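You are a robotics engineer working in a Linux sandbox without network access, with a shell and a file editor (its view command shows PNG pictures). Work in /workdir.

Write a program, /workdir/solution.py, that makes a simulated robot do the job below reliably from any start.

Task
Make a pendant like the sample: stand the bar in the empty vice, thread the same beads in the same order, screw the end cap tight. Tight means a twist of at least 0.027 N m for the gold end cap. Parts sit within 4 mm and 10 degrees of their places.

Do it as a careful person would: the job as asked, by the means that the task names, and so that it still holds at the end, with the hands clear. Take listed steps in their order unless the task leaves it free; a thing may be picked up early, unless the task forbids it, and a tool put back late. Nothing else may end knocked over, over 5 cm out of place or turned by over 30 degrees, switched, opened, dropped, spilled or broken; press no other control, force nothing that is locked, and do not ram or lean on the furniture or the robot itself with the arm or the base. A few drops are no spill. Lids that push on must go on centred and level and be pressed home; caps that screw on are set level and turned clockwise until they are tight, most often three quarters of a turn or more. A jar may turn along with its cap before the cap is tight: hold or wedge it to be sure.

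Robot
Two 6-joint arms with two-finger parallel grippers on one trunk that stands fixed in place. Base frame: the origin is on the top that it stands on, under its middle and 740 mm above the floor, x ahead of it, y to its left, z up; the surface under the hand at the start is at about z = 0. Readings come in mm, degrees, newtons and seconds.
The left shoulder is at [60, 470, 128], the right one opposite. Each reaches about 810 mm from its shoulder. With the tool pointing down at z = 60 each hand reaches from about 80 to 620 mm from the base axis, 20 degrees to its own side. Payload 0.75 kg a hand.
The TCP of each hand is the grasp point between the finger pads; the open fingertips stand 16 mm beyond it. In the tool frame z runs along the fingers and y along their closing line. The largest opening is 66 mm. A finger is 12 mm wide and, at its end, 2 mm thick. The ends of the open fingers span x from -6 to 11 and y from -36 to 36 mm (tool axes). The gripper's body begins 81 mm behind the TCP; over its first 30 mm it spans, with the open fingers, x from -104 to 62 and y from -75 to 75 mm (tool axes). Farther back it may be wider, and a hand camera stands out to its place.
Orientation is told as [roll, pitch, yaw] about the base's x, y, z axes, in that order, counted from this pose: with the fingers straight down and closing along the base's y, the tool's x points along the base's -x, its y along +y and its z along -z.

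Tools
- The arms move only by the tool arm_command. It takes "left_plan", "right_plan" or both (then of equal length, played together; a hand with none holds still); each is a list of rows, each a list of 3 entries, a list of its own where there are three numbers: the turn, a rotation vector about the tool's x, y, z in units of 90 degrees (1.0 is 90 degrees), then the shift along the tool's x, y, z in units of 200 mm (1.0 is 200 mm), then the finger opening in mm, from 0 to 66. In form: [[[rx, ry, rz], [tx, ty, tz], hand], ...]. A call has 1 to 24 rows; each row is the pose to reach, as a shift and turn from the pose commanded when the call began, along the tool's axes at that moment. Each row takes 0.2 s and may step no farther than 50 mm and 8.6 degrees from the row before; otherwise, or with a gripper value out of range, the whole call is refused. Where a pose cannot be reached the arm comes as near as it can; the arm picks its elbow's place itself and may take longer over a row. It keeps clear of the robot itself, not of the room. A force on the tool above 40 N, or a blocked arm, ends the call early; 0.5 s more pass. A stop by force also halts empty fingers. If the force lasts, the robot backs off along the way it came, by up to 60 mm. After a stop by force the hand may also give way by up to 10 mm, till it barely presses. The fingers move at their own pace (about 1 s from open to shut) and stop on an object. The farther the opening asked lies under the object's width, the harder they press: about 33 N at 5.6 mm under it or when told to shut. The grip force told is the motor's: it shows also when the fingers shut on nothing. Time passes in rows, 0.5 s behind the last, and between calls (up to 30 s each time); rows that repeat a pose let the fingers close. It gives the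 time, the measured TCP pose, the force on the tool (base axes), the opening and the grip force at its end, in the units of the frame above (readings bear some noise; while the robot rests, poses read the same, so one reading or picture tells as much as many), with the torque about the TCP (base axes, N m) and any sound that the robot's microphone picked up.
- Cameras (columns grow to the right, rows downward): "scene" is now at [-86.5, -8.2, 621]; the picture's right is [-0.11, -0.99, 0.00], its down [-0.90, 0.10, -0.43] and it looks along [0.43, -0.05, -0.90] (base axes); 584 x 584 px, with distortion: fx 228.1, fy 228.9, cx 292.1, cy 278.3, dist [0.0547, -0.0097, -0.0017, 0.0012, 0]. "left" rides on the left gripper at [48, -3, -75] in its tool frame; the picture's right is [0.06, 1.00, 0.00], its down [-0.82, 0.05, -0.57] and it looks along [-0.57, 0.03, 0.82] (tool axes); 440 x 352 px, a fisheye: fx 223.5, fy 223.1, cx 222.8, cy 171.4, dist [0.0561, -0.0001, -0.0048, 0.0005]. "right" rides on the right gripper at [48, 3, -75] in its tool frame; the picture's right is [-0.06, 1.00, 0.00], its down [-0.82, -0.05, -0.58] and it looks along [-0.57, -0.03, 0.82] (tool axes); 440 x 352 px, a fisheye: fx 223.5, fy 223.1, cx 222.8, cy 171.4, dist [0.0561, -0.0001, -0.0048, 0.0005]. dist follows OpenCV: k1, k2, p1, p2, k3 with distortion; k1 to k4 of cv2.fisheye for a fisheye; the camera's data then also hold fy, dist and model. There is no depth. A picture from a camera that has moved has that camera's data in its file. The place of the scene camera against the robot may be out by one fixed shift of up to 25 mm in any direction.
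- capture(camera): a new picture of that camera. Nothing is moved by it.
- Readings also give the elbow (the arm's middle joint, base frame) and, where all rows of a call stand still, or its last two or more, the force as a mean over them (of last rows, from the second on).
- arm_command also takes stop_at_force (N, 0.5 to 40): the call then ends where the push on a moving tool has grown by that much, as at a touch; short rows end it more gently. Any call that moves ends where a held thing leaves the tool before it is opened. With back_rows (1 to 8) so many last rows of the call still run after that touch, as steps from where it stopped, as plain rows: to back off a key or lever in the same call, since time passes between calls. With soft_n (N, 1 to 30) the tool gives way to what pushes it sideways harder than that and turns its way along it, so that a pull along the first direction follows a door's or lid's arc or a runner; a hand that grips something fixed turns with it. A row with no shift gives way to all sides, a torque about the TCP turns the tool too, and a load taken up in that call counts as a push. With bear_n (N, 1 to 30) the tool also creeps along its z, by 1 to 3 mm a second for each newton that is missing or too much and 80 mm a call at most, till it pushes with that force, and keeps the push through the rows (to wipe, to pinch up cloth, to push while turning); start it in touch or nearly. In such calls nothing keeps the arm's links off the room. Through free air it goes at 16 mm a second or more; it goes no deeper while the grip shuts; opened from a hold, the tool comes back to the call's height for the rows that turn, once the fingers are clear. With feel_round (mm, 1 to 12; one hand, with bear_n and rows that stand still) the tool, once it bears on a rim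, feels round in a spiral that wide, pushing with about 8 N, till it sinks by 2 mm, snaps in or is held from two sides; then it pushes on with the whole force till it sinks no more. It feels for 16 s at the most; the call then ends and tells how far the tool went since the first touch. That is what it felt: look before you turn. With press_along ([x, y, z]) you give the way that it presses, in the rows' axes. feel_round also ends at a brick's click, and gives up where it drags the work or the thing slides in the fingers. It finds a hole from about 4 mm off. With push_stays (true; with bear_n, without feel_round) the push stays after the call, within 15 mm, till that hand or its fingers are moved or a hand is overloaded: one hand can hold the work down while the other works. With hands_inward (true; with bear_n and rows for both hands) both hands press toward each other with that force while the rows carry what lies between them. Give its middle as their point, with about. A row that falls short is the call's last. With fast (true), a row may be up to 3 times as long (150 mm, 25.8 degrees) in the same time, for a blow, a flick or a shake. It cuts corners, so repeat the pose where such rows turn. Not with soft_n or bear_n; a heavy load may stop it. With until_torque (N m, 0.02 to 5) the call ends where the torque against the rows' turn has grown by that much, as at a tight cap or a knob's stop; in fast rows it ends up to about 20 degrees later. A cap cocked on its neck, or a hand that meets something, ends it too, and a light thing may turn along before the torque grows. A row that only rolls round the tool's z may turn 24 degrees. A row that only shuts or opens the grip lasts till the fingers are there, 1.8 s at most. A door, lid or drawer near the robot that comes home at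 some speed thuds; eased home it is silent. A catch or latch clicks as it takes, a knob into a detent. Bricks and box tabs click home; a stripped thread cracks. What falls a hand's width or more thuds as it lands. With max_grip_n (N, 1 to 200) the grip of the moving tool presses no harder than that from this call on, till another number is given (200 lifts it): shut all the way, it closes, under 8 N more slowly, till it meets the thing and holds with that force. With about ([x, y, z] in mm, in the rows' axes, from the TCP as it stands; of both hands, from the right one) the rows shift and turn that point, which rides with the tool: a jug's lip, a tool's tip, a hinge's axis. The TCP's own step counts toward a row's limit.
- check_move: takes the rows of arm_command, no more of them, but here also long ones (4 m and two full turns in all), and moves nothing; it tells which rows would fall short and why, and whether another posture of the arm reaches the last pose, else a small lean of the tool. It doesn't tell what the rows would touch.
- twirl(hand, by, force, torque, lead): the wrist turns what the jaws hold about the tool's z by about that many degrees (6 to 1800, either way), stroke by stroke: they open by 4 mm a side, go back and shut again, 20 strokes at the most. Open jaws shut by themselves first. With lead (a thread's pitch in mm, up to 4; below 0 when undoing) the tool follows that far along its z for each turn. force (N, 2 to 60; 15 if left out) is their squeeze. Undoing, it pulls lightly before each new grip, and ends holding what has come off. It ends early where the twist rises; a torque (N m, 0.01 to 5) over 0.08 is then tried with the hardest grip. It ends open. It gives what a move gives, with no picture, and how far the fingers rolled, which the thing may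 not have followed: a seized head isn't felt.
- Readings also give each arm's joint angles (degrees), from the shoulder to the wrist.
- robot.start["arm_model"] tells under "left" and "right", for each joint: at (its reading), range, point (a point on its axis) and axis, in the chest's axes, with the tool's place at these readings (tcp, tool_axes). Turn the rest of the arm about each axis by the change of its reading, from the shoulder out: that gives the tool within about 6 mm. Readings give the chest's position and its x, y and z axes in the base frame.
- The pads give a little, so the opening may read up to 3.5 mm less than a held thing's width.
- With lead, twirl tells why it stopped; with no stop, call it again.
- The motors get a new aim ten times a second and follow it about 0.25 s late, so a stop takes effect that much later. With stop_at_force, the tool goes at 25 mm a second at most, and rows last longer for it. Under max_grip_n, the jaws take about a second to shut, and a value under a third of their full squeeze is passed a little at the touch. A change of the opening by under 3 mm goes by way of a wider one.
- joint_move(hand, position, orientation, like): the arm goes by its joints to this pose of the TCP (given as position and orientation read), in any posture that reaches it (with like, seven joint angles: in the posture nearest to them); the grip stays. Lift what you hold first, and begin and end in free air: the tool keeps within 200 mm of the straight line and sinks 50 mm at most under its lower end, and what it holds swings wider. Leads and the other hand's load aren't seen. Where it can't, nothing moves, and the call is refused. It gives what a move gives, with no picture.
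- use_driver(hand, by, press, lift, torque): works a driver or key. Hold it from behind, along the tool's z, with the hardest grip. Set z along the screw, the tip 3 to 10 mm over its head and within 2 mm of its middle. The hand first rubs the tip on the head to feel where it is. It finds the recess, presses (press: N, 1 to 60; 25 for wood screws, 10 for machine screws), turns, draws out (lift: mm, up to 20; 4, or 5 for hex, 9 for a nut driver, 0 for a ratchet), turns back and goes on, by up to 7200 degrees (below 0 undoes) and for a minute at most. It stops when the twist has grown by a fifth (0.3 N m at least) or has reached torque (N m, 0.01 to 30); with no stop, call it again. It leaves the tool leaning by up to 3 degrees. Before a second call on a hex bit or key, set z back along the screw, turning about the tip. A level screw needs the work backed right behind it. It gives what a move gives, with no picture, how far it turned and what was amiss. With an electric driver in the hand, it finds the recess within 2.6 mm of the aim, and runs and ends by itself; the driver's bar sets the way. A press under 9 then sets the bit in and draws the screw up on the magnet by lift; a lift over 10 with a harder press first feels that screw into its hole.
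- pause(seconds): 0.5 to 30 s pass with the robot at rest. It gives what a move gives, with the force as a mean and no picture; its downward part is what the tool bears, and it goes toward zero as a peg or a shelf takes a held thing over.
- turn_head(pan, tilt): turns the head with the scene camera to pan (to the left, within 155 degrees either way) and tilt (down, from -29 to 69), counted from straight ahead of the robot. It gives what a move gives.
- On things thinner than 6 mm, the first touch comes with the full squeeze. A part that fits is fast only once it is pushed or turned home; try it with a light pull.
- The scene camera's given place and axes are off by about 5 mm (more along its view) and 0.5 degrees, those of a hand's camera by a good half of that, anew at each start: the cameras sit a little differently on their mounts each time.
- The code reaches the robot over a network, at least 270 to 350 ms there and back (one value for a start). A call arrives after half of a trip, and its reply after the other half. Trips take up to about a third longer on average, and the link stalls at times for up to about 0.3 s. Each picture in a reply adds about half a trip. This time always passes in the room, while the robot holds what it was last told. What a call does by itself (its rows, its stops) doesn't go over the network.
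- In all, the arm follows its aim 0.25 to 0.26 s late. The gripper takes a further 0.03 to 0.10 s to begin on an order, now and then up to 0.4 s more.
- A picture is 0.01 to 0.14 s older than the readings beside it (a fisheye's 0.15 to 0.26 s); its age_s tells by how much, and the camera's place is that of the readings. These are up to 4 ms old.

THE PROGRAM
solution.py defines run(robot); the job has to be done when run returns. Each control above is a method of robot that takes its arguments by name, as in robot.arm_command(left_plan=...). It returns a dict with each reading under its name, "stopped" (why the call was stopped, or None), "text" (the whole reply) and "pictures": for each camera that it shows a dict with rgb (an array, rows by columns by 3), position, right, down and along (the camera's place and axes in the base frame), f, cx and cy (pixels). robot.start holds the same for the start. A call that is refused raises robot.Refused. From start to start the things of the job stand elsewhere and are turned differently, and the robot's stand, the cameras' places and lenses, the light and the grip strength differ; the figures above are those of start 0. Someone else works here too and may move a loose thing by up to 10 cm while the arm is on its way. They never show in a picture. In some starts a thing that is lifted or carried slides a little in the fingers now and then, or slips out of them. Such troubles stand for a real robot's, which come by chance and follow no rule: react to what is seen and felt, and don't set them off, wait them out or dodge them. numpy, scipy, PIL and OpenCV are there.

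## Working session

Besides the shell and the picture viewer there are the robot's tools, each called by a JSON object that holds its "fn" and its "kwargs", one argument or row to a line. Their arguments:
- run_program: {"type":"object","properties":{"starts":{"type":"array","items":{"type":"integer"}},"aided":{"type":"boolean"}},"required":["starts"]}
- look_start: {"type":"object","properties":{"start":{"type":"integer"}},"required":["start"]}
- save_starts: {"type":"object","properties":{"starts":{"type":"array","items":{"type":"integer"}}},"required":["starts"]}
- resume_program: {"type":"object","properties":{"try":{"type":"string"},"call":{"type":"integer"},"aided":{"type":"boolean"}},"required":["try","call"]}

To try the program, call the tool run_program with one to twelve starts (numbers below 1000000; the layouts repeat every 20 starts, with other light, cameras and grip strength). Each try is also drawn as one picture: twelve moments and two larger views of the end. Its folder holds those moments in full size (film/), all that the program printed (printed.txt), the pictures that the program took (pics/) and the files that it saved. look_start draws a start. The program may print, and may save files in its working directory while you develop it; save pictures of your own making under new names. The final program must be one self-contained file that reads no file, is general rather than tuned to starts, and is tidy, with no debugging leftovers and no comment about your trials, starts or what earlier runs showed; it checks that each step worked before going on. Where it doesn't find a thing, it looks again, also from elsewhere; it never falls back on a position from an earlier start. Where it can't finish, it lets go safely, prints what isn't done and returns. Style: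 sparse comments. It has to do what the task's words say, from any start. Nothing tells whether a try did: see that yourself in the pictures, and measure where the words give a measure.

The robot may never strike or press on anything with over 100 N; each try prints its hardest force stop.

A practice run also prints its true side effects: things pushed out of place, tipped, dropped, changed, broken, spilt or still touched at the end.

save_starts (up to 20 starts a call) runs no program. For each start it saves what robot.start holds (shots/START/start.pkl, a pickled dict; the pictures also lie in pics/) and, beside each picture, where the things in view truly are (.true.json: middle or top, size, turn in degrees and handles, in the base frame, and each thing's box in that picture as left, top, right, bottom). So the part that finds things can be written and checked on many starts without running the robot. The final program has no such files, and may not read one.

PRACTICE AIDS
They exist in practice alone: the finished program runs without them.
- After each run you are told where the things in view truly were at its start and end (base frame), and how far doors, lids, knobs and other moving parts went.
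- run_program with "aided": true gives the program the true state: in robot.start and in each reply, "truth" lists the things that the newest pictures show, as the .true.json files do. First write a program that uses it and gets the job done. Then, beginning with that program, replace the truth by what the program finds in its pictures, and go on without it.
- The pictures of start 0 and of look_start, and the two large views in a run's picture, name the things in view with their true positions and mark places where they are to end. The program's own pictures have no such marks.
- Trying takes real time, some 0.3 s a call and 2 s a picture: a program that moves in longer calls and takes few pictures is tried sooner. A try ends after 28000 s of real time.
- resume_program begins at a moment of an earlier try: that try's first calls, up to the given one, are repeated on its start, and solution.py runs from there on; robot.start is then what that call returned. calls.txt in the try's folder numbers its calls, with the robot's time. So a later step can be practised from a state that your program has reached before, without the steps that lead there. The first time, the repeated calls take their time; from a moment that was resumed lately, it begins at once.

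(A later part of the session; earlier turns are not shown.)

```bash
cd /workdir; ls; ls src dev tmp | head -120; wc -l src/*.py
```

```text
dev
pics
runs
shots
solution.py
src
start0
tmp
dev:
base0.py
cam.py
ed.py
exp.py
kin.py
mk.sh
mont.py
off.py
pecks.py
plot.py
resume.py
show.py
truth.py
tw.py

src:
a_core.py
b_arm.py
c_see.py
d_survey.py
e_vice.py
f_plan.py
g_job.py

tmp:
a.py
all.png
b.py
bar_hooks.py
bar_only.py
e1.py
e2.py
e3.py
e4.py
e5.py
layouts.png
m.png
m1.png
m2.png
main.py
main_bar.py
main_chk.py
main_hooks.py
patches.pkl
pnp.pkl
sites.pkl
spots.pkl
src_bak1
src_bak2
src_bak3
t1.py
t10.py
t2.py
t3.py
t4.py
t5.py
t6.py
t7.py
t8.py
t9.py
truths.pkl
x1.py
x2.py
  204 src/a_core.py
  255 src/b_arm.py
  215 src/c_see.py
  294 src/d_survey.py
  199 src/e_vice.py
  100 src/f_plan.py
  852 src/g_job.py
 2119 total
```

```bash
cd /workdir; cat src/a_core.py src/b_arm.py
```

```text
"""Make a bead pendant like the sample: bar into the vice, beads onto the bar, cap screwed tight.

Lengths are in mm and angles in degrees, in the robot's base frame unless said otherwise.
"""
from itertools import product

import cv2
import numpy as np
from scipy import ndimage
from scipy.optimize import least_squares
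from scipy.spatial.transform import Rotation

UP = np.array([0.0, 0.0, 1.0])
TOOL_DOWN = np.diag([-1.0, 1.0, -1.0])


class Trouble(Exception):
    """A step that did not work and cannot be made good."""


class Mishap(Trouble):
    """Something went wrong that a new attempt may make good."""


# ---------------------------------------------------------------- geometry

def rot_y(deg):
    c, s = np.cos(np.radians(deg)), np.sin(np.radians(deg))
    return np.array([[c, 0, s], [0, 1, 0], [-s, 0, c]])


def rot_z(deg):
    c, s = np.cos(np.radians(deg)), np.sin(np.radians(deg))
    return np.array([[c, -s, 0], [s, c, 0], [0, 0, 1]])


def from_rotvec(deg):
    return cv2.Rodrigues(np.radians(np.asarray(deg, float)))[0]


def to_rotvec(R):
    return Rotation.from_matrix(R).as_rotvec(degrees=True)


def wrap(deg, period=360.0):
    return (deg + period / 2) % period - period / 2


def norm(v):
    return np.linalg.norm(v, axis=-1)


def unit(v):
    return v / np.maximum(norm(v), 1e-9)[..., None]


def heading(v):
    return np.degrees(np.arctan2(v[1], v[0]))


def flat_dir(deg):
    return rot_z(deg)[:, 0]


def at_height(p, z):
    return np.array([p[0], p[1], z], float)


def tool_axes(yaw, lean=0.0):
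    """Fingers down, the camera looking towards `yaw`; with `lean` the tips swing that way too."""
    return rot_z(yaw) @ rot_y(-lean) @ TOOL_DOWN


def yaw_of(R):
    return heading(R[:, 1]) - 90


def lean_of(R):
    return np.degrees(np.arctan2(-R[2, 0], -R[2, 2]))


# ---------------------------------------------------------------- pictures

class View:
    """A picture together with the place and axes of its camera."""

    def __init__(self, picture):
        self.rgb = np.asarray(picture["rgb"])
        self.focal = np.array([picture["f"], picture.get("fy", picture["f"])], float)
        self.middle = np.array([picture["cx"], picture["cy"]], float)
        self.dist = np.array(picture.get("dist", np.zeros(5)), float)
        self.fisheye = picture.get("model") == "fisheye"
        self.pos = np.array(picture["position"], float)
        u, _, vt = np.linalg.svd(np.array([picture["right"], picture["down"], picture["along"]]).T)
        self.R = u @ vt

    def pixel(self, local):
        k = self.dist
        if self.fisheye:
            r = np.maximum(np.hypot(local[..., 0], local[..., 1]), 1e-9)
            t = np.arctan2(r, local[..., 2])
            s = t * t
            xy = local[..., :2] * (t * (1 + s * (k[0] + s * (k[1] + s * (k[2] + s * k[3])))) / r)[..., None]
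        else:
            x, y = np.moveaxis(local[..., :2] / np.maximum(local[..., 2:], 1e-3), -1, 0)
            s = np.minimum(x * x + y * y, 4.0)
            g = 1 + s * (k[0] + s * (k[1] + s * k[4]))
            xy = np.stack([x * g + 2 * k[2] * x * y + k[3] * (s + 2 * x * x),
                           y * g + 2 * k[3] * x * y + k[2] * (s + 2 * y * y)], -1)
        return xy * self.focal + self.middle

    def project(self, points):
        return self.pixel((np.asarray(points, float) - self.pos) @ self.R)

    def ray(self, uv):
        uv = np.asarray(uv, float)
        guess = (uv - self.middle) / self.focal
        for _ in range(12):
            if self.fisheye:
                t = np.maximum(norm(guess), 1e-9)[..., None]
                local = np.concatenate([guess * np.sin(t) / t, np.cos(t)], -1)
            else:
                local = unit(np.concatenate([guess, np.ones_like(guess[..., :1])], -1))
            guess = guess + 0.85 * (uv - self.pixel(local)) / self.focal
        return local @ self.R.T

    def hit(self, uv, z):
        d = self.ray(uv)
        return self.pos + d * ((z - self.pos[2]) / np.minimum(d[..., 2], -1e-3))[..., None]

    def px_per_mm(self, point):
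        return self.focal[0] / norm(np.asarray(point) - self.pos)

    def inside(self, uv, margin=0):
        h, w = self.rgb.shape[:2]
        return ((uv[..., 0] >= margin) & (uv[..., 0] <= w - 1 - margin)
                & (uv[..., 1] >= margin) & (uv[..., 1] <= h - 1 - margin))


def sample(image, uv):
    """Bilinear values of a float32 image at any array of pixels."""
    flat = np.asarray(uv, np.float32).reshape(-1, 2)
    pad = np.zeros((-len(flat) % 1024, 2), np.float32)
    grid = np.concatenate([flat, pad]).reshape(-1, 1024, 2)
    out = cv2.remap(image, grid, None, cv2.INTER_LINEAR, borderMode=cv2.BORDER_REPLICATE)
    return out.reshape(-1, *image.shape[2:])[:len(flat)].reshape(uv.shape[:-1] + image.shape[2:])


def find_edges(image, uv, normal, reach, sign=0):
    """Offsets along the normals to the strongest steps in the image, and their strengths.

    With a sign, only steps that rise (1) or fall (-1) along the normal count.
    """
    t = np.arange(-reach - 1.5, reach + 1.51, 0.25)
    values = sample(image, uv[:, None] + t[None, :, None] * normal[:, None])
    step = values[:, 4:] - values[:, :-4]
    if step.ndim == 3:
        step = norm(step)
    else:
        sign = np.reshape(sign, (-1, 1))
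        step = np.where(sign, np.maximum(step * sign, 0), np.abs(step))
    t = t[2:-2]
    best = (step * (np.abs(t) <= reach) * (1 - 0.3 * np.abs(t) / reach)).argmax(1)
    peak = step[np.arange(len(uv)), best]
    weight = np.maximum(step - 0.6 * peak[:, None], 0) * (np.abs(t[None] - t[best][:, None]) < 1.8)
    return (weight * t).sum(1) / (weight.sum(1) + 1e-9), peak


def fit_outline(image, outline, x0, reaches, spread, sign=0, faint=0.0):
    """Fit parameters so that outline(x) -> (pixels, normals, valid) lies on edges of the image.

    Returns the parameters and the share of the valid points that met an edge.
    """
    x0 = np.array(x0, float)
    x, share = x0.copy(), 0.0
    for reach in reaches:
        uv, normal, valid = outline(x)
        offset, strength = find_edges(image, uv, normal, reach, sign)
        use = valid & (strength > faint)
        if use.sum() < len(x) + 3:
            return x, 0.0
        target = uv + normal * offset[:, None]

        def misfit(y):
            return np.r_[((outline(y)[0] - target) * normal).sum(1)[use], (y - x0) / spread * 0.3]

        fit = least_squares(misfit, x, loss="cauchy", f_scale=max(0.35, reach / 8), max_nfev=12)
        x = fit.x
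        share = (np.abs(fit.fun[:use.sum()]) < 0.6).sum() / valid.sum()
    return x, share


def outline_of(view, points, tangents, shift=0.0):
    """Pixels and unit normals (to the left of the tangents, seen from the camera) of 3D edge points."""
    uv = view.project(points + shift)
    d = unit(view.project(points + shift + 0.01 * unit(tangents)) - uv)
    return uv, np.stack([d[..., 1], -d[..., 0]], -1)


def along_edges(edges, count):
    """Points and tangents spread over straight edges, leaving out their ends."""
    t = np.linspace(0.12, 0.88, count)[:, None]
    points = np.concatenate([a + t * (b - a) for a, b in edges])
    return points, np.repeat([b - a for a, b in edges], count, axis=0)


# ---------------------------------------------------------------- arms

TIP_Z = 16.0
TIPS = np.array([0.0, 0.0, TIP_Z])
LEAST_BEND = 18.0
OPEN = 66.0
ROLL_LIMIT = 165.0
# Edges of a finger's end in the tool frame, y counted from the pad.
FINGER_EDGES = np.array([[[12.3, 11.3, -3.3], [8.6, 1.9, 15.9]],
                         [[8.6, -0.1, 15.9], [-1.1, -0.1, 15.9]],
                         [[-1.1, -0.1, 15.9], [-11.8, 3.0, -13.3]]])
FRICTION = np.array([0.24, 0.55, 0.5, 0.1, 0.12, 0.3])
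SAG = np.array([0.0, 1.15, 0.6, 0.2, 0.0, 0.0])


class Arm:
    """One arm: its kinematics, the errors of its readings, its moves and its camera.

    Poses handed in and out are true ones; the robot's own numbers are called read or aimed.
    """

    def __init__(self, robot, side):
        self.robot, self.side = robot, side
        model = robot.start["arm_model"][side]
        joint = np.array(model["point"], float)
        self.shoulder = joint[1] + robot.start["chest position"]
        self.upper, self.fore = norm(joint[3] - joint[1]), norm(joint[5] - joint[3])
        self.hand = norm(np.array(model["tcp"]) - joint[5])
        self.offsets = np.zeros(6)
        self.flex = np.zeros(6)
        self.white = np.ones(3)
        self.opening = OPEN
        self.read(robot.start)
        self.aim = self.forward(self.q)
        self.lag = np.zeros(6)
        first = View(robot.start["pictures"][side])
        p, R = self.forward(self.q)
        self.cam_pos = R.T @ (first.pos - p)
        self.cam_R = self.told_cam_R = R.T @ first.R

    # kinematics

    def forward(self, q):
        plane = rot_z(q[0])
        fore = plane @ rot_y(q[1] + q[2])
        R = fore @ rot_z(q[3]) @ rot_y(q[4]) @ rot_z(q[5])
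        wrist = self.shoulder + self.upper * (plane @ rot_y(q[1]))[:, 2] + self.fore * fore[:, 2]
        return wrist + self.hand * R[:, 2], R

    def inverse(self, p, R):
        d = p - self.hand * R[:, 2] - self.shoulder
        a, b, c = self.upper, self.fore, norm(d)
        bend = np.arccos(np.clip((c * c - a * a - b * b) / (2 * a * b), -1, 1))
        lift = np.arctan2(np.hypot(d[0], d[1]), d[2]) - np.arctan2(b * np.sin(bend), a + b * np.cos(bend))
        arm = [heading(d), np.degrees(lift), np.degrees(bend)]
        W = (rot_z(arm[0]) @ rot_y(arm[1] + arm[2])).T @ R
        wrist = [np.arctan2(W[1, 2], W[0, 2]), np.arccos(np.clip(W[2, 2], -1, 1)), np.arctan2(W[2, 1], -W[2, 0])]
        return np.r_[arm, np.degrees(wrist)]

    def loads(self, q):
        """How much the hand's weight bears on each joint, near 1 at most."""
        p, R = self.forward(q)
        plane = rot_z(q[0])
        mass = p - 120 * R[:, 2] - 20 * R[:, 0]
        wrist = p - self.hand * R[:, 2]
        elbow = self.shoulder + self.upper * (plane @ rot_y(q[1]))[:, 2]
        fore = plane @ rot_y(q[1] + q[2])
        joints = [(self.shoulder, plane[:, 1], 600), (elbow, plane[:, 1], 300),
                  (wrist, fore[:, 2], 100), (wrist, (fore @ rot_z(q[3]))[:, 1], 100)]
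        return np.array([0] + [(axis[1] * (mass - at)[0] - axis[0] * (mass - at)[1]) / arm
                               for at, axis, arm in joints] + [0])

    def true_pose(self, q):
        return self.forward(q + self.offsets + self.flex * self.loads(q))

    def joints_for(self, p, R):
        q = self.inverse(p, R) - self.offsets
        return q - self.flex * self.loads(q)

    def can_reach(self, p, R, bend=LEAST_BEND):
        q = self.joints_for(p, R)
        return bool(bend < q[2] < 158 and -80 < q[1] < 78 and abs(q[3]) < 100 and 12 < q[4] < 121
                    and abs(q[5]) < ROLL_LIMIT)

    def within_reach(self, p, R):
        """The pose itself or, where it lies too far out, the same fingertips with the hand leaning."""
        tips = p + R @ TIPS
        axis = unit(np.cross(tips - self.shoulder, UP))
        for lean in np.arange(0, 45, 0.5):
            turned = from_rotvec(axis * lean) @ R
            if self.joints_for(tips - turned @ TIPS, turned)[2] > LEAST_BEND:
                break
        return tips - turned @ TIPS, turned

    # readings

    def read(self, reply):
        self.reply = reply
        R = Rotation.from_euler("xyz", reply[self.side + "_orientation"], degrees=True).as_matrix() @ TOOL_DOWN
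        self.q = self.inverse(np.array(reply[self.side + "_position"], float), R)
        self.width = reply[self.side + "_width"]

    @property
    def pose(self):
        return self.true_pose(self.q)

    def point(self, local):
        p, R = self.pose
        return p + R @ local

    def look(self):
        view = View(self.robot.capture(camera=self.side)["pictures"][self.side])
        view.arm, view.q, view.width = self, self.q.copy(), self.width
        return self.place_view(view)

    def place_view(self, view):
        view.tool = p, R = self.true_pose(view.q)
        view.pos, view.R = p + R @ self.cam_pos, R @ self.cam_R
        return view

    def find_own_fingers(self, views):
        """Correct the camera's place on the hand by where the open fingertips show."""
        found = []
        for view in views:
            p, R = view.tool
            edges = []
            for side in (-1, 1):
                ends = (FINGER_EDGES + [0, view.width / 2, 0]) * [1, side, 1]
                edges += list(ends if side < 0 else ends[:, ::-1])
            points, tangents = along_edges(edges, 10)

            def outline(x):
                uv, normal = outline_of(view, p + (points - x) @ R.T, tangents @ R.T)
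                return uv, normal, np.ones(len(uv), bool)

            grey = cv2.GaussianBlur(view.rgb.astype(np.float32).mean(2), (0, 0), 0.6)
            shift, share = fit_outline(grey, outline, np.zeros(3), (24, 14, 8, 4, 3, 3), 8.0, sign=1)
            if share > 0.8:
                found.append(shift)
        if found:
            self.cam_pos = self.cam_pos + np.median(found, axis=0)
        return len(found)

    # moves

    def send(self, aims, opening=None, **options):
        """Play joint aims as rows."""
        self.opening = self.opening if opening is None else float(opening)
        poses = [self.forward(q) for q in aims]
        for i in range(0, len(poses), 24):
            p0, R0 = self.aim
            rows = [[(to_rotvec(R0.T @ R) / 90).tolist(), (R0.T @ (p - p0) / 200).tolist(), self.opening]
                    for p, R in poses[i:i + 24]]
            reply = self.robot.arm_command(**{self.side + "_plan": rows}, **options)
            self.read(reply)
            self.aim = poses[i:i + 24][-1]
            if reply["stopped"] or "out of reach" in reply["text"]:
                self.regain_aim()
                if reply["stopped"]:
                    raise Mishap(reply["stopped"])
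                break

    def regain_aim(self):
        """Rows are relative; a joint move is the only order that names an absolute pose."""
        p, R = self.forward(self.q - self.sag(self.q))
        angles = Rotation.from_matrix(R @ TOOL_DOWN).as_euler("xyz", degrees=True)
        self.read(self.robot.joint_move(hand=self.side, position=p.tolist(), orientation=angles.tolist(),
                                        like=self.reply[self.side + "_joint angles"]))
        self.aim, self.lag = (p, R), np.zeros(6)

    def sag(self, q):
        return SAG * self.loads(q)

    def line(self, p, R, step, start=None):
        """True poses along a straight line; the roll takes the way that its joint allows."""
        p0, R0 = self.pose if start is None else start
        q0, q1 = self.inverse(p0, R0), self.inverse(p, R)
        turn = wrap(q1[0] - q0[0]) - (q1[5] - q0[5])
        rest = to_rotvec(R0.T @ rot_z(-turn) @ R)
        if norm(rest) > 60:
            spin = to_rotvec(R @ R0.T)[2]
            turn += wrap(spin - turn)
            rest = to_rotvec(R0.T @ rot_z(-turn) @ R)
        n = int(max(1, np.ceil(norm(p - p0) / step), np.ceil((abs(turn) + norm(rest)) / 6.5)))
        return [(p0 + t * (p - p0), rot_z(t * turn) @ R0 @ from_rotvec(t * rest)) for t in np.arange(1, n + 1) / n]

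    def follow(self, poses, opening=None, hold=1, **options):
        """Go through true poses, aiming each joint ahead by its friction and sag."""
        aims, last = [], self.q
        for pose in poses:
            q = self.joints_for(*self.within_reach(*pose))
            self.lag = np.clip(self.lag + 4 * (q - last), -FRICTION, FRICTION)
            aims.append(q + self.lag - self.sag(q))
            last = q
        self.send(aims + aims[-1:] * hold, opening, **options)

    def move(self, p, R=None, opening=None, step=25.0, **options):
        self.follow(self.line(np.asarray(p, float), self.pose[1] if R is None else R, step), opening, **options)

    def swung(self, local, z):
        """The joint readings at which the shoulder alone has brought the tool's point `local` to height z."""
        q, shoulder = self.q.copy(), np.eye(6)[1]
        for _ in range(3):
            here, there = (p[2] + R[2] @ local for p, R in map(self.true_pose, (q, q + shoulder)))
            q += shoulder * (z - here) / (there - here)
        return q

    def resting_aim(self):
        """The present aim without the lead that would let the big joints creep."""
        aim = self.inverse(*self.aim) - self.lag * [1, 1, 1, 0, 0, 0]
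        self.lag[:3] = 0
        return aim

    def steer(self, point, local, tolerance=0.5):
        """Aim the tool's point `local` at `point` with the wrist, which has the least friction.

        A difference in height is left to the shoulder.
        """
        for _ in range(6):
            q = self.swung(local, point[2])
            here, *nudged = [(p + R @ local)[:2] for p, R in map(self.true_pose, q + np.eye(6)[[0, 3, 4]] * [[0], [1], [1]])]
            if norm(point[:2] - here) < tolerance:
                break
            aim = self.resting_aim()
            aim[3:5] += 0.7 * np.linalg.solve((nudged - here).T, point[:2] - here)
            self.send([aim])

    def swing(self, local, z):
        """Raise or lower the tool's point `local` by the shoulder alone, the other joints held by their friction."""
        aim, q = self.resting_aim(), self.swung(local, z)
        self.lag[1] = np.sign(q[1] - self.q[1]) * FRICTION[1]
        turn = np.eye(6)[1] * ((q + self.lag - self.sag(q))[1] - aim[1])
        steps = int(np.ceil(abs(turn[1]) / 0.3))
        self.send([aim + turn * min(1, k / steps) for k in range(1, steps + 2)])

    def touch(self, local, expected, lowest):
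        """Lower the tool's point `local` till it stops following: at about the expected height, or for long."""
        z, heights = self.point(local)[2], [np.inf] * 8
        while heights[-1] > lowest:
            z = min(z, heights[-1]) - 1.2
            self.swing(local, z)
            heights.append(self.point(local)[2])
            if heights[-4] - heights[-1] < 1.3 if heights[-1] < expected + 3 else heights[-9] - heights[-1] < 3:
                break

    def grip(self, opening, **options):
        self.send([self.resting_aim()] * 2, opening, **options)

    def roll(self, by):
        """Turn the last joint alone. Returns the torque read against a clockwise turn."""
        aim, steps = self.resting_aim(), int(np.ceil(abs(by) / 20 + 1e-6))
        self.send([aim + np.eye(6)[5] * by * k / steps for k in range(1, steps + 1)])
        return -self.forward(self.q)[1][:, 2] @ self.reply[self.side + "_wrist_torque"]
```

```bash
cd /workdir; sed -n 1,430p src/g_job.py
```

```text
# ---------------------------------------------------------------- the job

PART_OPENING, BAR_OPENING = 28.0, 20.0
# How far above its foot the pads pinch the bar.
PIN, PINCH = 32.0, np.array([3.0, 0.0, 9.0])
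# The tab goes in by one corner first: how far along the slot, at what tilt, and the places tried across it.
HOOK, HOOK_TILT = 4.5, 16.0
ACROSS = (0, 0.6, -0.6, 0, 1.2, -1.2, 0.3, -0.3, 1.8, -1.8, 0.9, -0.9, 2.4, -2.4, 0, 1.5, -1.5, 3, -3, 0.6, -0.6)
# Where the rod's tip is in the tool frame for the pictures that find it.
ROD_SIGHTS = np.array([[30.0, 22, -10], [26, 0, -2], [30, -22, -10]])
# The twist that counts as tight and the noise of one reading of it (N m); the steps in which the cap is turned.
TIGHT, TWIST_NOISE = 0.027, 0.02
STRIDE, CREEP = 7.0, 0.7
CAP_GRIP, FULL_GRIP = 19.0, 200.0


def stack_top(stack):
    """Height of the threaded beads' top over the bar's foot."""
    return COLLAR + sum(shape_of(kind)[1] for kind in stack)


def is_tight(twists, idle, sureness=1.8):
    return len(twists) > 9 and np.mean(twists) - idle > TIGHT + sureness * TWIST_NOISE / np.sqrt(len(twists))


class Knack:
    """A belief about the offset from what is seen at which a hole really meets the rod."""

    OFFSETS = grid(4.0, 0.2)[:, :2].reshape(41, 41, 2)

    def __init__(self):
        self.belief = np.exp(-norm(self.OFFSETS) ** 2 / 0.8)

    def loosen(self):
        self.belief = ndimage.gaussian_filter(self.belief / self.belief.sum(), (2.5, 1.5)) + 2e-5

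    def best(self):
        return self.OFFSETS.reshape(-1, 2)[ndimage.gaussian_filter(self.belief, 2.5).argmax()]

    def learn(self, offset, went_in):
        chance = 0.02 + 0.7 * np.exp(-(norm(self.OFFSETS - offset) / 1.1) ** 3)
        self.belief *= chance if went_in else 1 - chance


class Grasp:
    """A way to take a part: the tool's yaw and lean, and how far the pads are set forward of its middle."""

    def __init__(self, arm, part, yaw, lean, shift=0.0):
        self.arm, self.part, self.yaw, self.lean, self.shift = arm, part, yaw, lean, shift

    def pose(self):
        """The tool's pose, the fingertips just clear of what the part rests on."""
        part = self.part
        local = np.array([0.5 if part.kind == "gold" else 2.5, 0, TIP_Z - shape_of(part.kind)[1] / 2 + 2])
        pose = pose_with(local, part.middle + self.shift * flat_dir(self.yaw), tool_axes(self.yaw, self.lean))
        return over(pose, part.middle[2] - resting_height(part.kind, part.axis) + 2)

    def axes(self):
        """The part's axes, z being what is to point up when it is set down."""
        ahead = flat_dir(self.yaw)
        top = -np.sign(self.lean) * ahead if abs(self.part.axis @ ahead) > 0.5 else UP
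        return np.c_[np.cross(np.cross(UP, ahead), top), np.cross(UP, ahead), top]

    def fit_to_thread(self):
        return self.part.stands() and not self.lean and not self.shift


class Load:
    """What a hand holds: a point of it and its axes, in the tool frame."""

    def __init__(self, arm, kind, point, axes, tool):
        p, R = tool
        self.arm, self.kind, self.point, self.axes = arm, kind, R.T @ (point - p), R.T @ axes
        self.point[1] = 0

    def pose(self, point, axes, local=np.zeros(3)):
        """The tool's pose that brings the point `local` of the load to `point`, its axes to `axes`."""
        return pose_with(self.point + self.axes @ local, point, axes @ self.axes.T)

    def where(self, local=np.zeros(3)):
        return self.arm.point(self.point + self.axes @ local)

    def held(self):
        return (0.7 < self.arm.width < 5) if self.kind == "bar" else (5 < self.arm.width < 2 * shape_of(self.kind)[0] + 2)

    def check(self):
        if not self.held():
            raise Mishap(f"the {self.kind} part is not in the fingers")


class Bar(Load):
    """The bar in the hand, on its way into a vice. Its point is its foot; the tab faces the camera.

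    Places are those of the tab's leading corner: along the slot, across it towards the camera, and the depth.
    """

    def __init__(self, arm, site, tool):
        axes = rot_z(site.holder[3])
        axes = axes if axes[:, 1] @ tool[1][:, 0] > 0 else axes @ rot_z(180)
        super().__init__(arm, "bar", site.holder[:3] - UP * SEAT, axes, tool)
        self.site, self.turn, self.lead = site, 0, 1

    @property
    def slot(self):
        return rot_z(self.site.vice[3] + self.turn)

    @property
    def corner(self):
        return self.point + self.axes[:, 0] * self.lead * TAB

    def target(self, along, across, depth):
        return self.site.vice[:3] + self.slot @ [self.lead * along, across, -depth]

    def reached(self):
        return (self.arm.point(self.corner) - self.site.vice[:3]) @ self.slot * [self.lead, 1, -1]

    def hooked(self, along, across, depth, tilt=HOOK_TILT):
        return pose_with(self.corner, self.target(along, across, depth), self.slot @ rot_y(self.lead * tilt) @ self.axes.T)

    def choose_way(self, points):
        """Choose the side from which to face the slot, and the leading corner. Returns the cost."""
        options = []
        for self.turn in (0, 180):
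            for self.lead in (1, -1):
                poses = self.hooked(HOOK, -8, -14), self.hooked(TAB, 0, SEAT, -3)
                options.append((awkwardness(self.arm, poses, BAR_OPENING, points), self.turn, self.lead))
        cost, self.turn, self.lead = min(options)
        return cost

    def see(self, views):
        """Follow the bar's shift, swivel and twist between the pads. How far it sticks out is left to the touch."""
        def improve(shifts, swivels, twists):
            feet = self.point + shifts
            axes = (Rotation.from_euler("y", swivels[:, None], degrees=True).as_matrix() @ self.axes
                    @ Rotation.from_euler("z", twists[:, None], degrees=True).as_matrix())
            ups = axes[..., 2]
            pinch = feet[:, 0] + ups[:, 0] * (PINCH[2] - feet[:, 2]) / ups[:, 2] - PINCH[0]
            fit = -0.02 * ((pinch / 3.5) ** 4 + feet[:, 1] ** 2 + (swivels / 12) ** 2 + (twists / 10) ** 2)
            for view in views:
                p, R = view.tool
                fit += tab_score(view, p + feet @ R.T, R @ axes) / len(views)
                if not twists.any():
                    fit += end_score(view, p + feet @ R.T, ups @ R.T) / len(views)
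            self.point, self.axes = feet[fit.argmax()], axes[fit.argmax()]
            return fit.max()

        level = np.array([np.cross(self.axes[:, 2], [0, 1, 0]), [0, 1, 0]])
        for reach, step in ((12, 0.45), (1.5, 0.15)):
            moves = grid((reach, 0.8), step, np.linspace(-1, 1, 17) * (5 + 2 * reach))
            fit = improve(moves[:, :2] @ level, np.degrees(moves[:, 0] / PIN), moves[:, 2])
            moves = grid((0, 2 * reach), 0.5)
            improve(0 * moves, moves[:, 1], moves[:, 2])
        return fit

    def settle(self):
        """The corner rests on the vice: shift the bar along the line of sight till that is so."""
        sight = unit((self.point - self.arm.cam_pos) * [1, 0, 1])
        self.point = self.point + sight * self.reached()[2] / (self.arm.pose[1][2] @ sight)

    def slide(self, view):
        """How far the rod's end shows the bar to have slid up between the pads."""
        p, R = view.tool
        moves = grid((4, 0.8), (2, 0.4), np.arange(-4, 14, 0.5))
        fit = end_score(view, p + (self.point + moves @ self.axes[:, [1, 0, 2]].T) @ R.T, R @ self.axes[:, 2])
        return moves[(fit + 0.4 * np.exp(-moves[:, 2] ** 2 / 8)).argmax(), 2]

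    def peck(self, across, deepest):
        """Set the corner down lightly. Returns its depth."""
        arm, target = self.arm, self.target(HOOK, across, 0)
        arm.move(*self.hooked(HOOK, across, -8), step=3)
        arm.steer(target, self.corner, 0.3)
        arm.swing(self.corner, target[2] + 3.5)
        arm.steer(target, self.corner, 0.3)
        arm.touch(self.corner, target[2], target[2] - deepest)
        return self.reached()[2]

    def lift(self):
        depth = self.reached()[2]
        if depth > 5:
            self.arm.move(*raised(self.arm.pose, depth - 2), step=2)
        for height in (8, 11, 14):
            if self.reached()[2] > -5:
                self.arm.swing(self.corner, self.site.vice[2] + height)

    def push_home(self):
        """Slide the hooked corner to the slot's end, right the bar and push it down. True if it is seated."""
        def glide(start, end, steps):
            self.arm.follow([self.hooked(*place) for place in np.linspace(start, end, steps + 1)[1:]])

        along, across, depth = *self.reached()[:2], 5.0
        glide((along, across, depth, HOOK_TILT), (TAB + 1, across, depth, HOOK_TILT), 5)
        over = np.clip(self.reached()[0] - TAB, 0, 1.5) + 1
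        place = np.array([TAB + over, across, depth, -1])
        glide((TAB + over - 0.5, across, depth, HOOK_TILT), place, 10)
        while place[2] < SEAT + 1 and place[2] - self.reached()[2] < 5.5:
            glide(place, place + [0, 0, 2.8, 0], 2)
            place[2] += 2.8
        return self.reached()[2] - max(0, self.slide(self.arm.look())) > SEAT - 4


class Job:
    def __init__(self, robot):
        self.robot = robot
        self.arms = [Arm(robot, side) for side in ("left", "right")]
        self.site = Site(self.arms)
        self.busy = None
        self.order, self.stack, self.done = [], [], False
        self.stations = {}
        self.knacks = {arm: Knack() for arm in self.arms}
        self.lost_at = []
        self.load = None
        self.in_doubt = False

    # getting about

    def go(self, arm, pose, opening=None, beside=(), hanging=0.0, hold=2):
        """Take the hand to a pose, the other hand out of the way."""
        if self.busy not in (None, arm):
            self.park(self.busy)
        self.busy = arm
        wide = max(arm.width, opening or 0)
        arm.follow(route(arm, pose, wide, obstacles(self.site, *beside), hanging), opening, hold=hold)

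    def park(self, arm):
        self.go(arm, mirrored(arm, *PARK), hold=0)
        arm.regain_aim()
        self.busy = None

    def release(self, opening):
        self.load = None
        self.busy.grip(opening)

    def nearer_arm(self, point):
        return min(self.arms, key=lambda arm: norm(arm.shoulder - point[:3]))

    def look_at(self, arm, point, local, opening=None, yaws=YAWS, lean=0.0, beside=(), hanging=0.0):
        """A picture with `point` at the tool's point `local`; where there is no room, from higher up or another side."""
        points, options = obstacles(self.site, *beside), []
        for extra, turns, leans in ((0, yaws, [lean]), (100, YAWS, (-20, 0, 20))):
            for yaw, slant, height in product(turns, leans, (0, 20, 45, 80, 120)):
                pose = arm.within_reach(*raised(pose_with(local, point, tool_axes(yaw, slant)), height))
                options.append((awkwardness(arm, [pose], opening or arm.width, points, 12.0) + height / 2 + extra, pose))
            if min(cost for cost, _ in options) < 120:
                break
        self.go(arm, cheapest(options, "look there"), opening, beside, hanging)
        return arm.look()

    # the sample

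    def read_sample(self):
        """The sample's beads from its vice up, as views from several sides agree on them."""
        site, arm = self.site, self.nearer_arm(self.site.sample)
        for _ in range(3):
            views, yaws = [], YAWS
            while len(views) < 4:
                views.append(self.look_at(arm, site.sample + UP * 86, np.array([-42.0, 0, 8]), OPEN, yaws, lean=25))
                yaws = [yaw for yaw in yaws if abs(wrap(yaw - yaw_of(arm.pose[1]))) > 40]
                orders = [read_order(stack_colours(seen, site.sample + UP * (COLLAR - SEAT)))
                          for seen in (views, views[-1:], views[:-1] or views)]
                if len(views) > 1 and orders[0] == orders[1] == orders[2]:
                    break
            if sample_cap(views, site.sample, 4)[1] > 0.5:
                return orders[0]
            views = self.look_about(arm, site.sample)
            site.sample = sample_cap(views, find_sample(*mosaic(views)), 10)[0]
        raise Trouble("the sample is not to be found")

    # the vice

    def see_vice(self, arm, hanging=0.0, yaws=YAWS):
        """Bring the vice's place up to date from above it."""
        site = self.site
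        for _ in range(3):
            height = BAR + 20 if site.bar_in_vice else 70 + hanging
            view = self.look_at(arm, site.vice[:3], np.array([30.0, 0, height]), yaws=yaws, hanging=hanging)
            if self.refit_vice([view], (5, 2.5, 1.2)):
                return view
            self.seek_vice()
        raise Trouble("the vice is not to be found")

    def refit_vice(self, views, reaches):
        tilt = 2.0 if self.site.vice_tilted() else 0.05
        vice, share = fit_edges(views, vice_edges, self.site.vice, np.array([5, 5, 0.3, 5, tilt, tilt]), reaches)
        if share > 0.5:
            self.site.vice = vice
        return share > 0.5

    def seek_vice(self):
        site = self.site
        views = self.look_about(self.busy, site.vice[:3])
        site.vice = place_vice(views, site.board, find_vice(*mosaic(views), site.sample))[0]

    def look_about(self, arm, point):
        """Pictures from high above of all within a hand's length of the point."""
        views = []
        for turn in (0, 120, 240, 60):
            target = at_height(point + 45 * flat_dir(turn), BOARD_Z)
            yaws = heading(point - arm.shoulder) + np.array([0, 45, -45, 90, -90]) + 30 * (turn - 120) / 120
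            views.append(self.look_at(arm, target, np.array([30.0, 0, 190]), yaws=yaws))
        return views

    def flat_place(self, foot):
        """A place close by where the vice can stand flat on the table, with room about it."""
        site = self.site
        places = at_height(foot, 0) + grid(44, 3)
        shift = norm((places - foot)[:, :2])
        points = obstacles(site, "vice", "bar")[::3]
        room, headroom = (norm(places[:, None, :2] - p[:, :2]).min(1) for p in (points, points[points[:, 2] > 130]))
        free = (site.board.beyond(places) > VICE_RADIUS + 5) & (room > VICE_RADIUS + 2) & (shift < 40)
        cost = shift + 1.5 * np.maximum(VICE_RADIUS + 20 - room, 0) + 4 * np.maximum(110 - headroom, 0)
        return cheapest(zip(cost[free], places[free]), "stand the vice flat")

    def level_vice(self):
        """Lift a vice that is propped on the board's edge off it, so that it stands flat."""
        site, grip = self.site, TIPS + [3.5, 0, 0]
        arms = [arm for arm in self.arms if not (self.load and self.load.arm is arm)]
        for _ in range(4):
            arm = min(arms, key=lambda arm: norm(arm.shoulder - site.vice[:3]))
            self.see_vice(arm)
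            if not site.vice_tilted():
                return
            axes, points, options = vice_axes(site.vice), obstacles(site, "vice", "bar"), []
            end = at_height(self.flat_place(site.vice[:3] - axes @ UP * VICE_TOP), VICE_TOP - 9)
            for turn in (0, 90, 180, 270):
                opening = VICE_BLOCK[1 if turn % 180 == 0 else 0] + 18
                grasp = pose_with(grip, site.vice[:3] - axes @ UP * 9, axes @ tool_axes(turn))
                flat = pose_with(grip, end, tool_axes(site.vice[3] + turn))
                options.append((awkwardness(arm, [grasp, flat], opening, points), (grasp, flat, opening)))
            grasp, flat, opening = cheapest(options, "take hold of the vice")
            clear = 25 + BAR * site.bar_in_vice
            self.go(arm, (grasp[0] - clear * grasp[1][:, 2], grasp[1]), opening)
            arm.move(*grasp, step=6)
            arm.grip(0, max_grip_n=FULL_GRIP)
            arm.move(*raised(grasp, 4), step=2)
            arm.move(at_height(flat[0], grasp[0][2] + 4), flat[1], step=3)
            arm.move(*flat, step=2)
            arm.grip(opening)
            site.vice = np.r_[at_height(arm.point(grip), VICE_TOP), site.vice[3], 0, 0]
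            arm.move(*raised(arm.pose, clear), step=8)
        raise Trouble("the vice does not stand flat")

    # the bar

    def plan_bar(self):
        """The arm and the tool's axes with which to take the bar, so that it can also be set in the vice."""
        site, options = self.site, []
        points = obstacles(site, "bar", "holder", "vice")
        for arm in self.arms:
            for lean in (0, 10, 20, 28, 35):
                for turn in (90, 270):
                    R = tool_axes(site.holder[3] + turn, lean)
                    poses = [self.bar_grasp(site.holder, R, height) for height in (0, 20)]
                    cost = awkwardness(arm, poses, BAR_OPENING, points)
                    if cost < np.inf:
                        cost += Bar(arm, site, poses[0]).choose_way(points)
                    options.append((cost + abs(lean - 10), (arm, R)))
        return cheapest(options, "bring the bar to the vice")

    @staticmethod
    def bar_grasp(slot, R, height=0.0):
        return pose_with(PINCH, slot[:3] + UP * (PIN - SEAT + height), R)

    def take_bar(self):
        site = self.site
        arm, R = self.plan_bar()
        for _ in range(3):
            self.go(arm, self.bar_grasp(site.holder, R, 80), BAR_OPENING)
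            self.refit_holder(arm.look())
            arm.move(*self.bar_grasp(site.holder, R, 25), step=8, hold=2)
            self.refit_holder(arm.look())
            grasp = self.bar_grasp(site.holder, R)
            arm.move(*grasp, step=5)
            arm.steer(at_height(grasp[0] + R @ TIPS, arm.point(TIPS)[2]), TIPS, 1.0)
            arm.grip(0, max_grip_n=FULL_GRIP)
            bar = Bar(arm, site, arm.pose)
            if bar.held():
                self.load = bar
                arm.move(*raised(arm.pose, 24), step=3, hold=2)
                return bar
            arm.grip(BAR_OPENING)
            arm.move(*raised(grasp, 80), step=8)
        raise Trouble("the bar is not in its holder")

    def refit_holder(self, view):
        holder, share = fit_edges([view], holder_edges, self.site.holder, np.array([5, 5, 0.3, 3]), (4, 2, 1.2), blueness)
        if share > 0.5:
            self.site.holder = holder

    def sight_slot(self, bar):
        """Bring the vice and the held bar up to date from just before the slot. False if the vice is gone."""
        views = []
        for across in (-25, -13):
            self.go(bar.arm, bar.hooked(HOOK, across, -14), beside=["vice"])
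            views.append(bar.arm.look())
        bar.check()
        bar.see(views)
        return self.refit_vice(views, (4, 2, 1.2))

    def set_bar(self, bar):
        """Feel for the slot with a corner of the tab, and let go once the bar is down in it."""
        site, arm, tries = self.site, bar.arm, list(ACROSS)
        found = felt = False
        for _ in range(len(ACROSS)):
            if not found:
                self.see_vice(arm, hanging=25)
                bar.check()
                cheapest([(bar.choose_way(obstacles(site, "bar", "vice")), None)], "set the bar in the vice")
                self.go(arm, bar.hooked(HOOK, -25, -20), hanging=25, hold=0)
            found = self.sight_slot(bar)
            if not found:
                felt = False
                continue
            depth = bar.peck(tries.pop(0), 3.0) if felt else bar.peck(-7.5, 8.0)
            if not felt or depth < 1.8:
                bar.settle()
                felt = True
            elif bar.push_home():
                self.release(BAR_OPENING)
                site.bar_in_vice = True
                arm.move(*raised(arm.pose, 80), step=8)
                return
            else:
                felt = False
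            bar.lift()
        raise Trouble("the bar does not go into the vice")

    def plan_stations(self):
        """For each arm that can work at the rod, what that costs and the tool's axes for it."""
```

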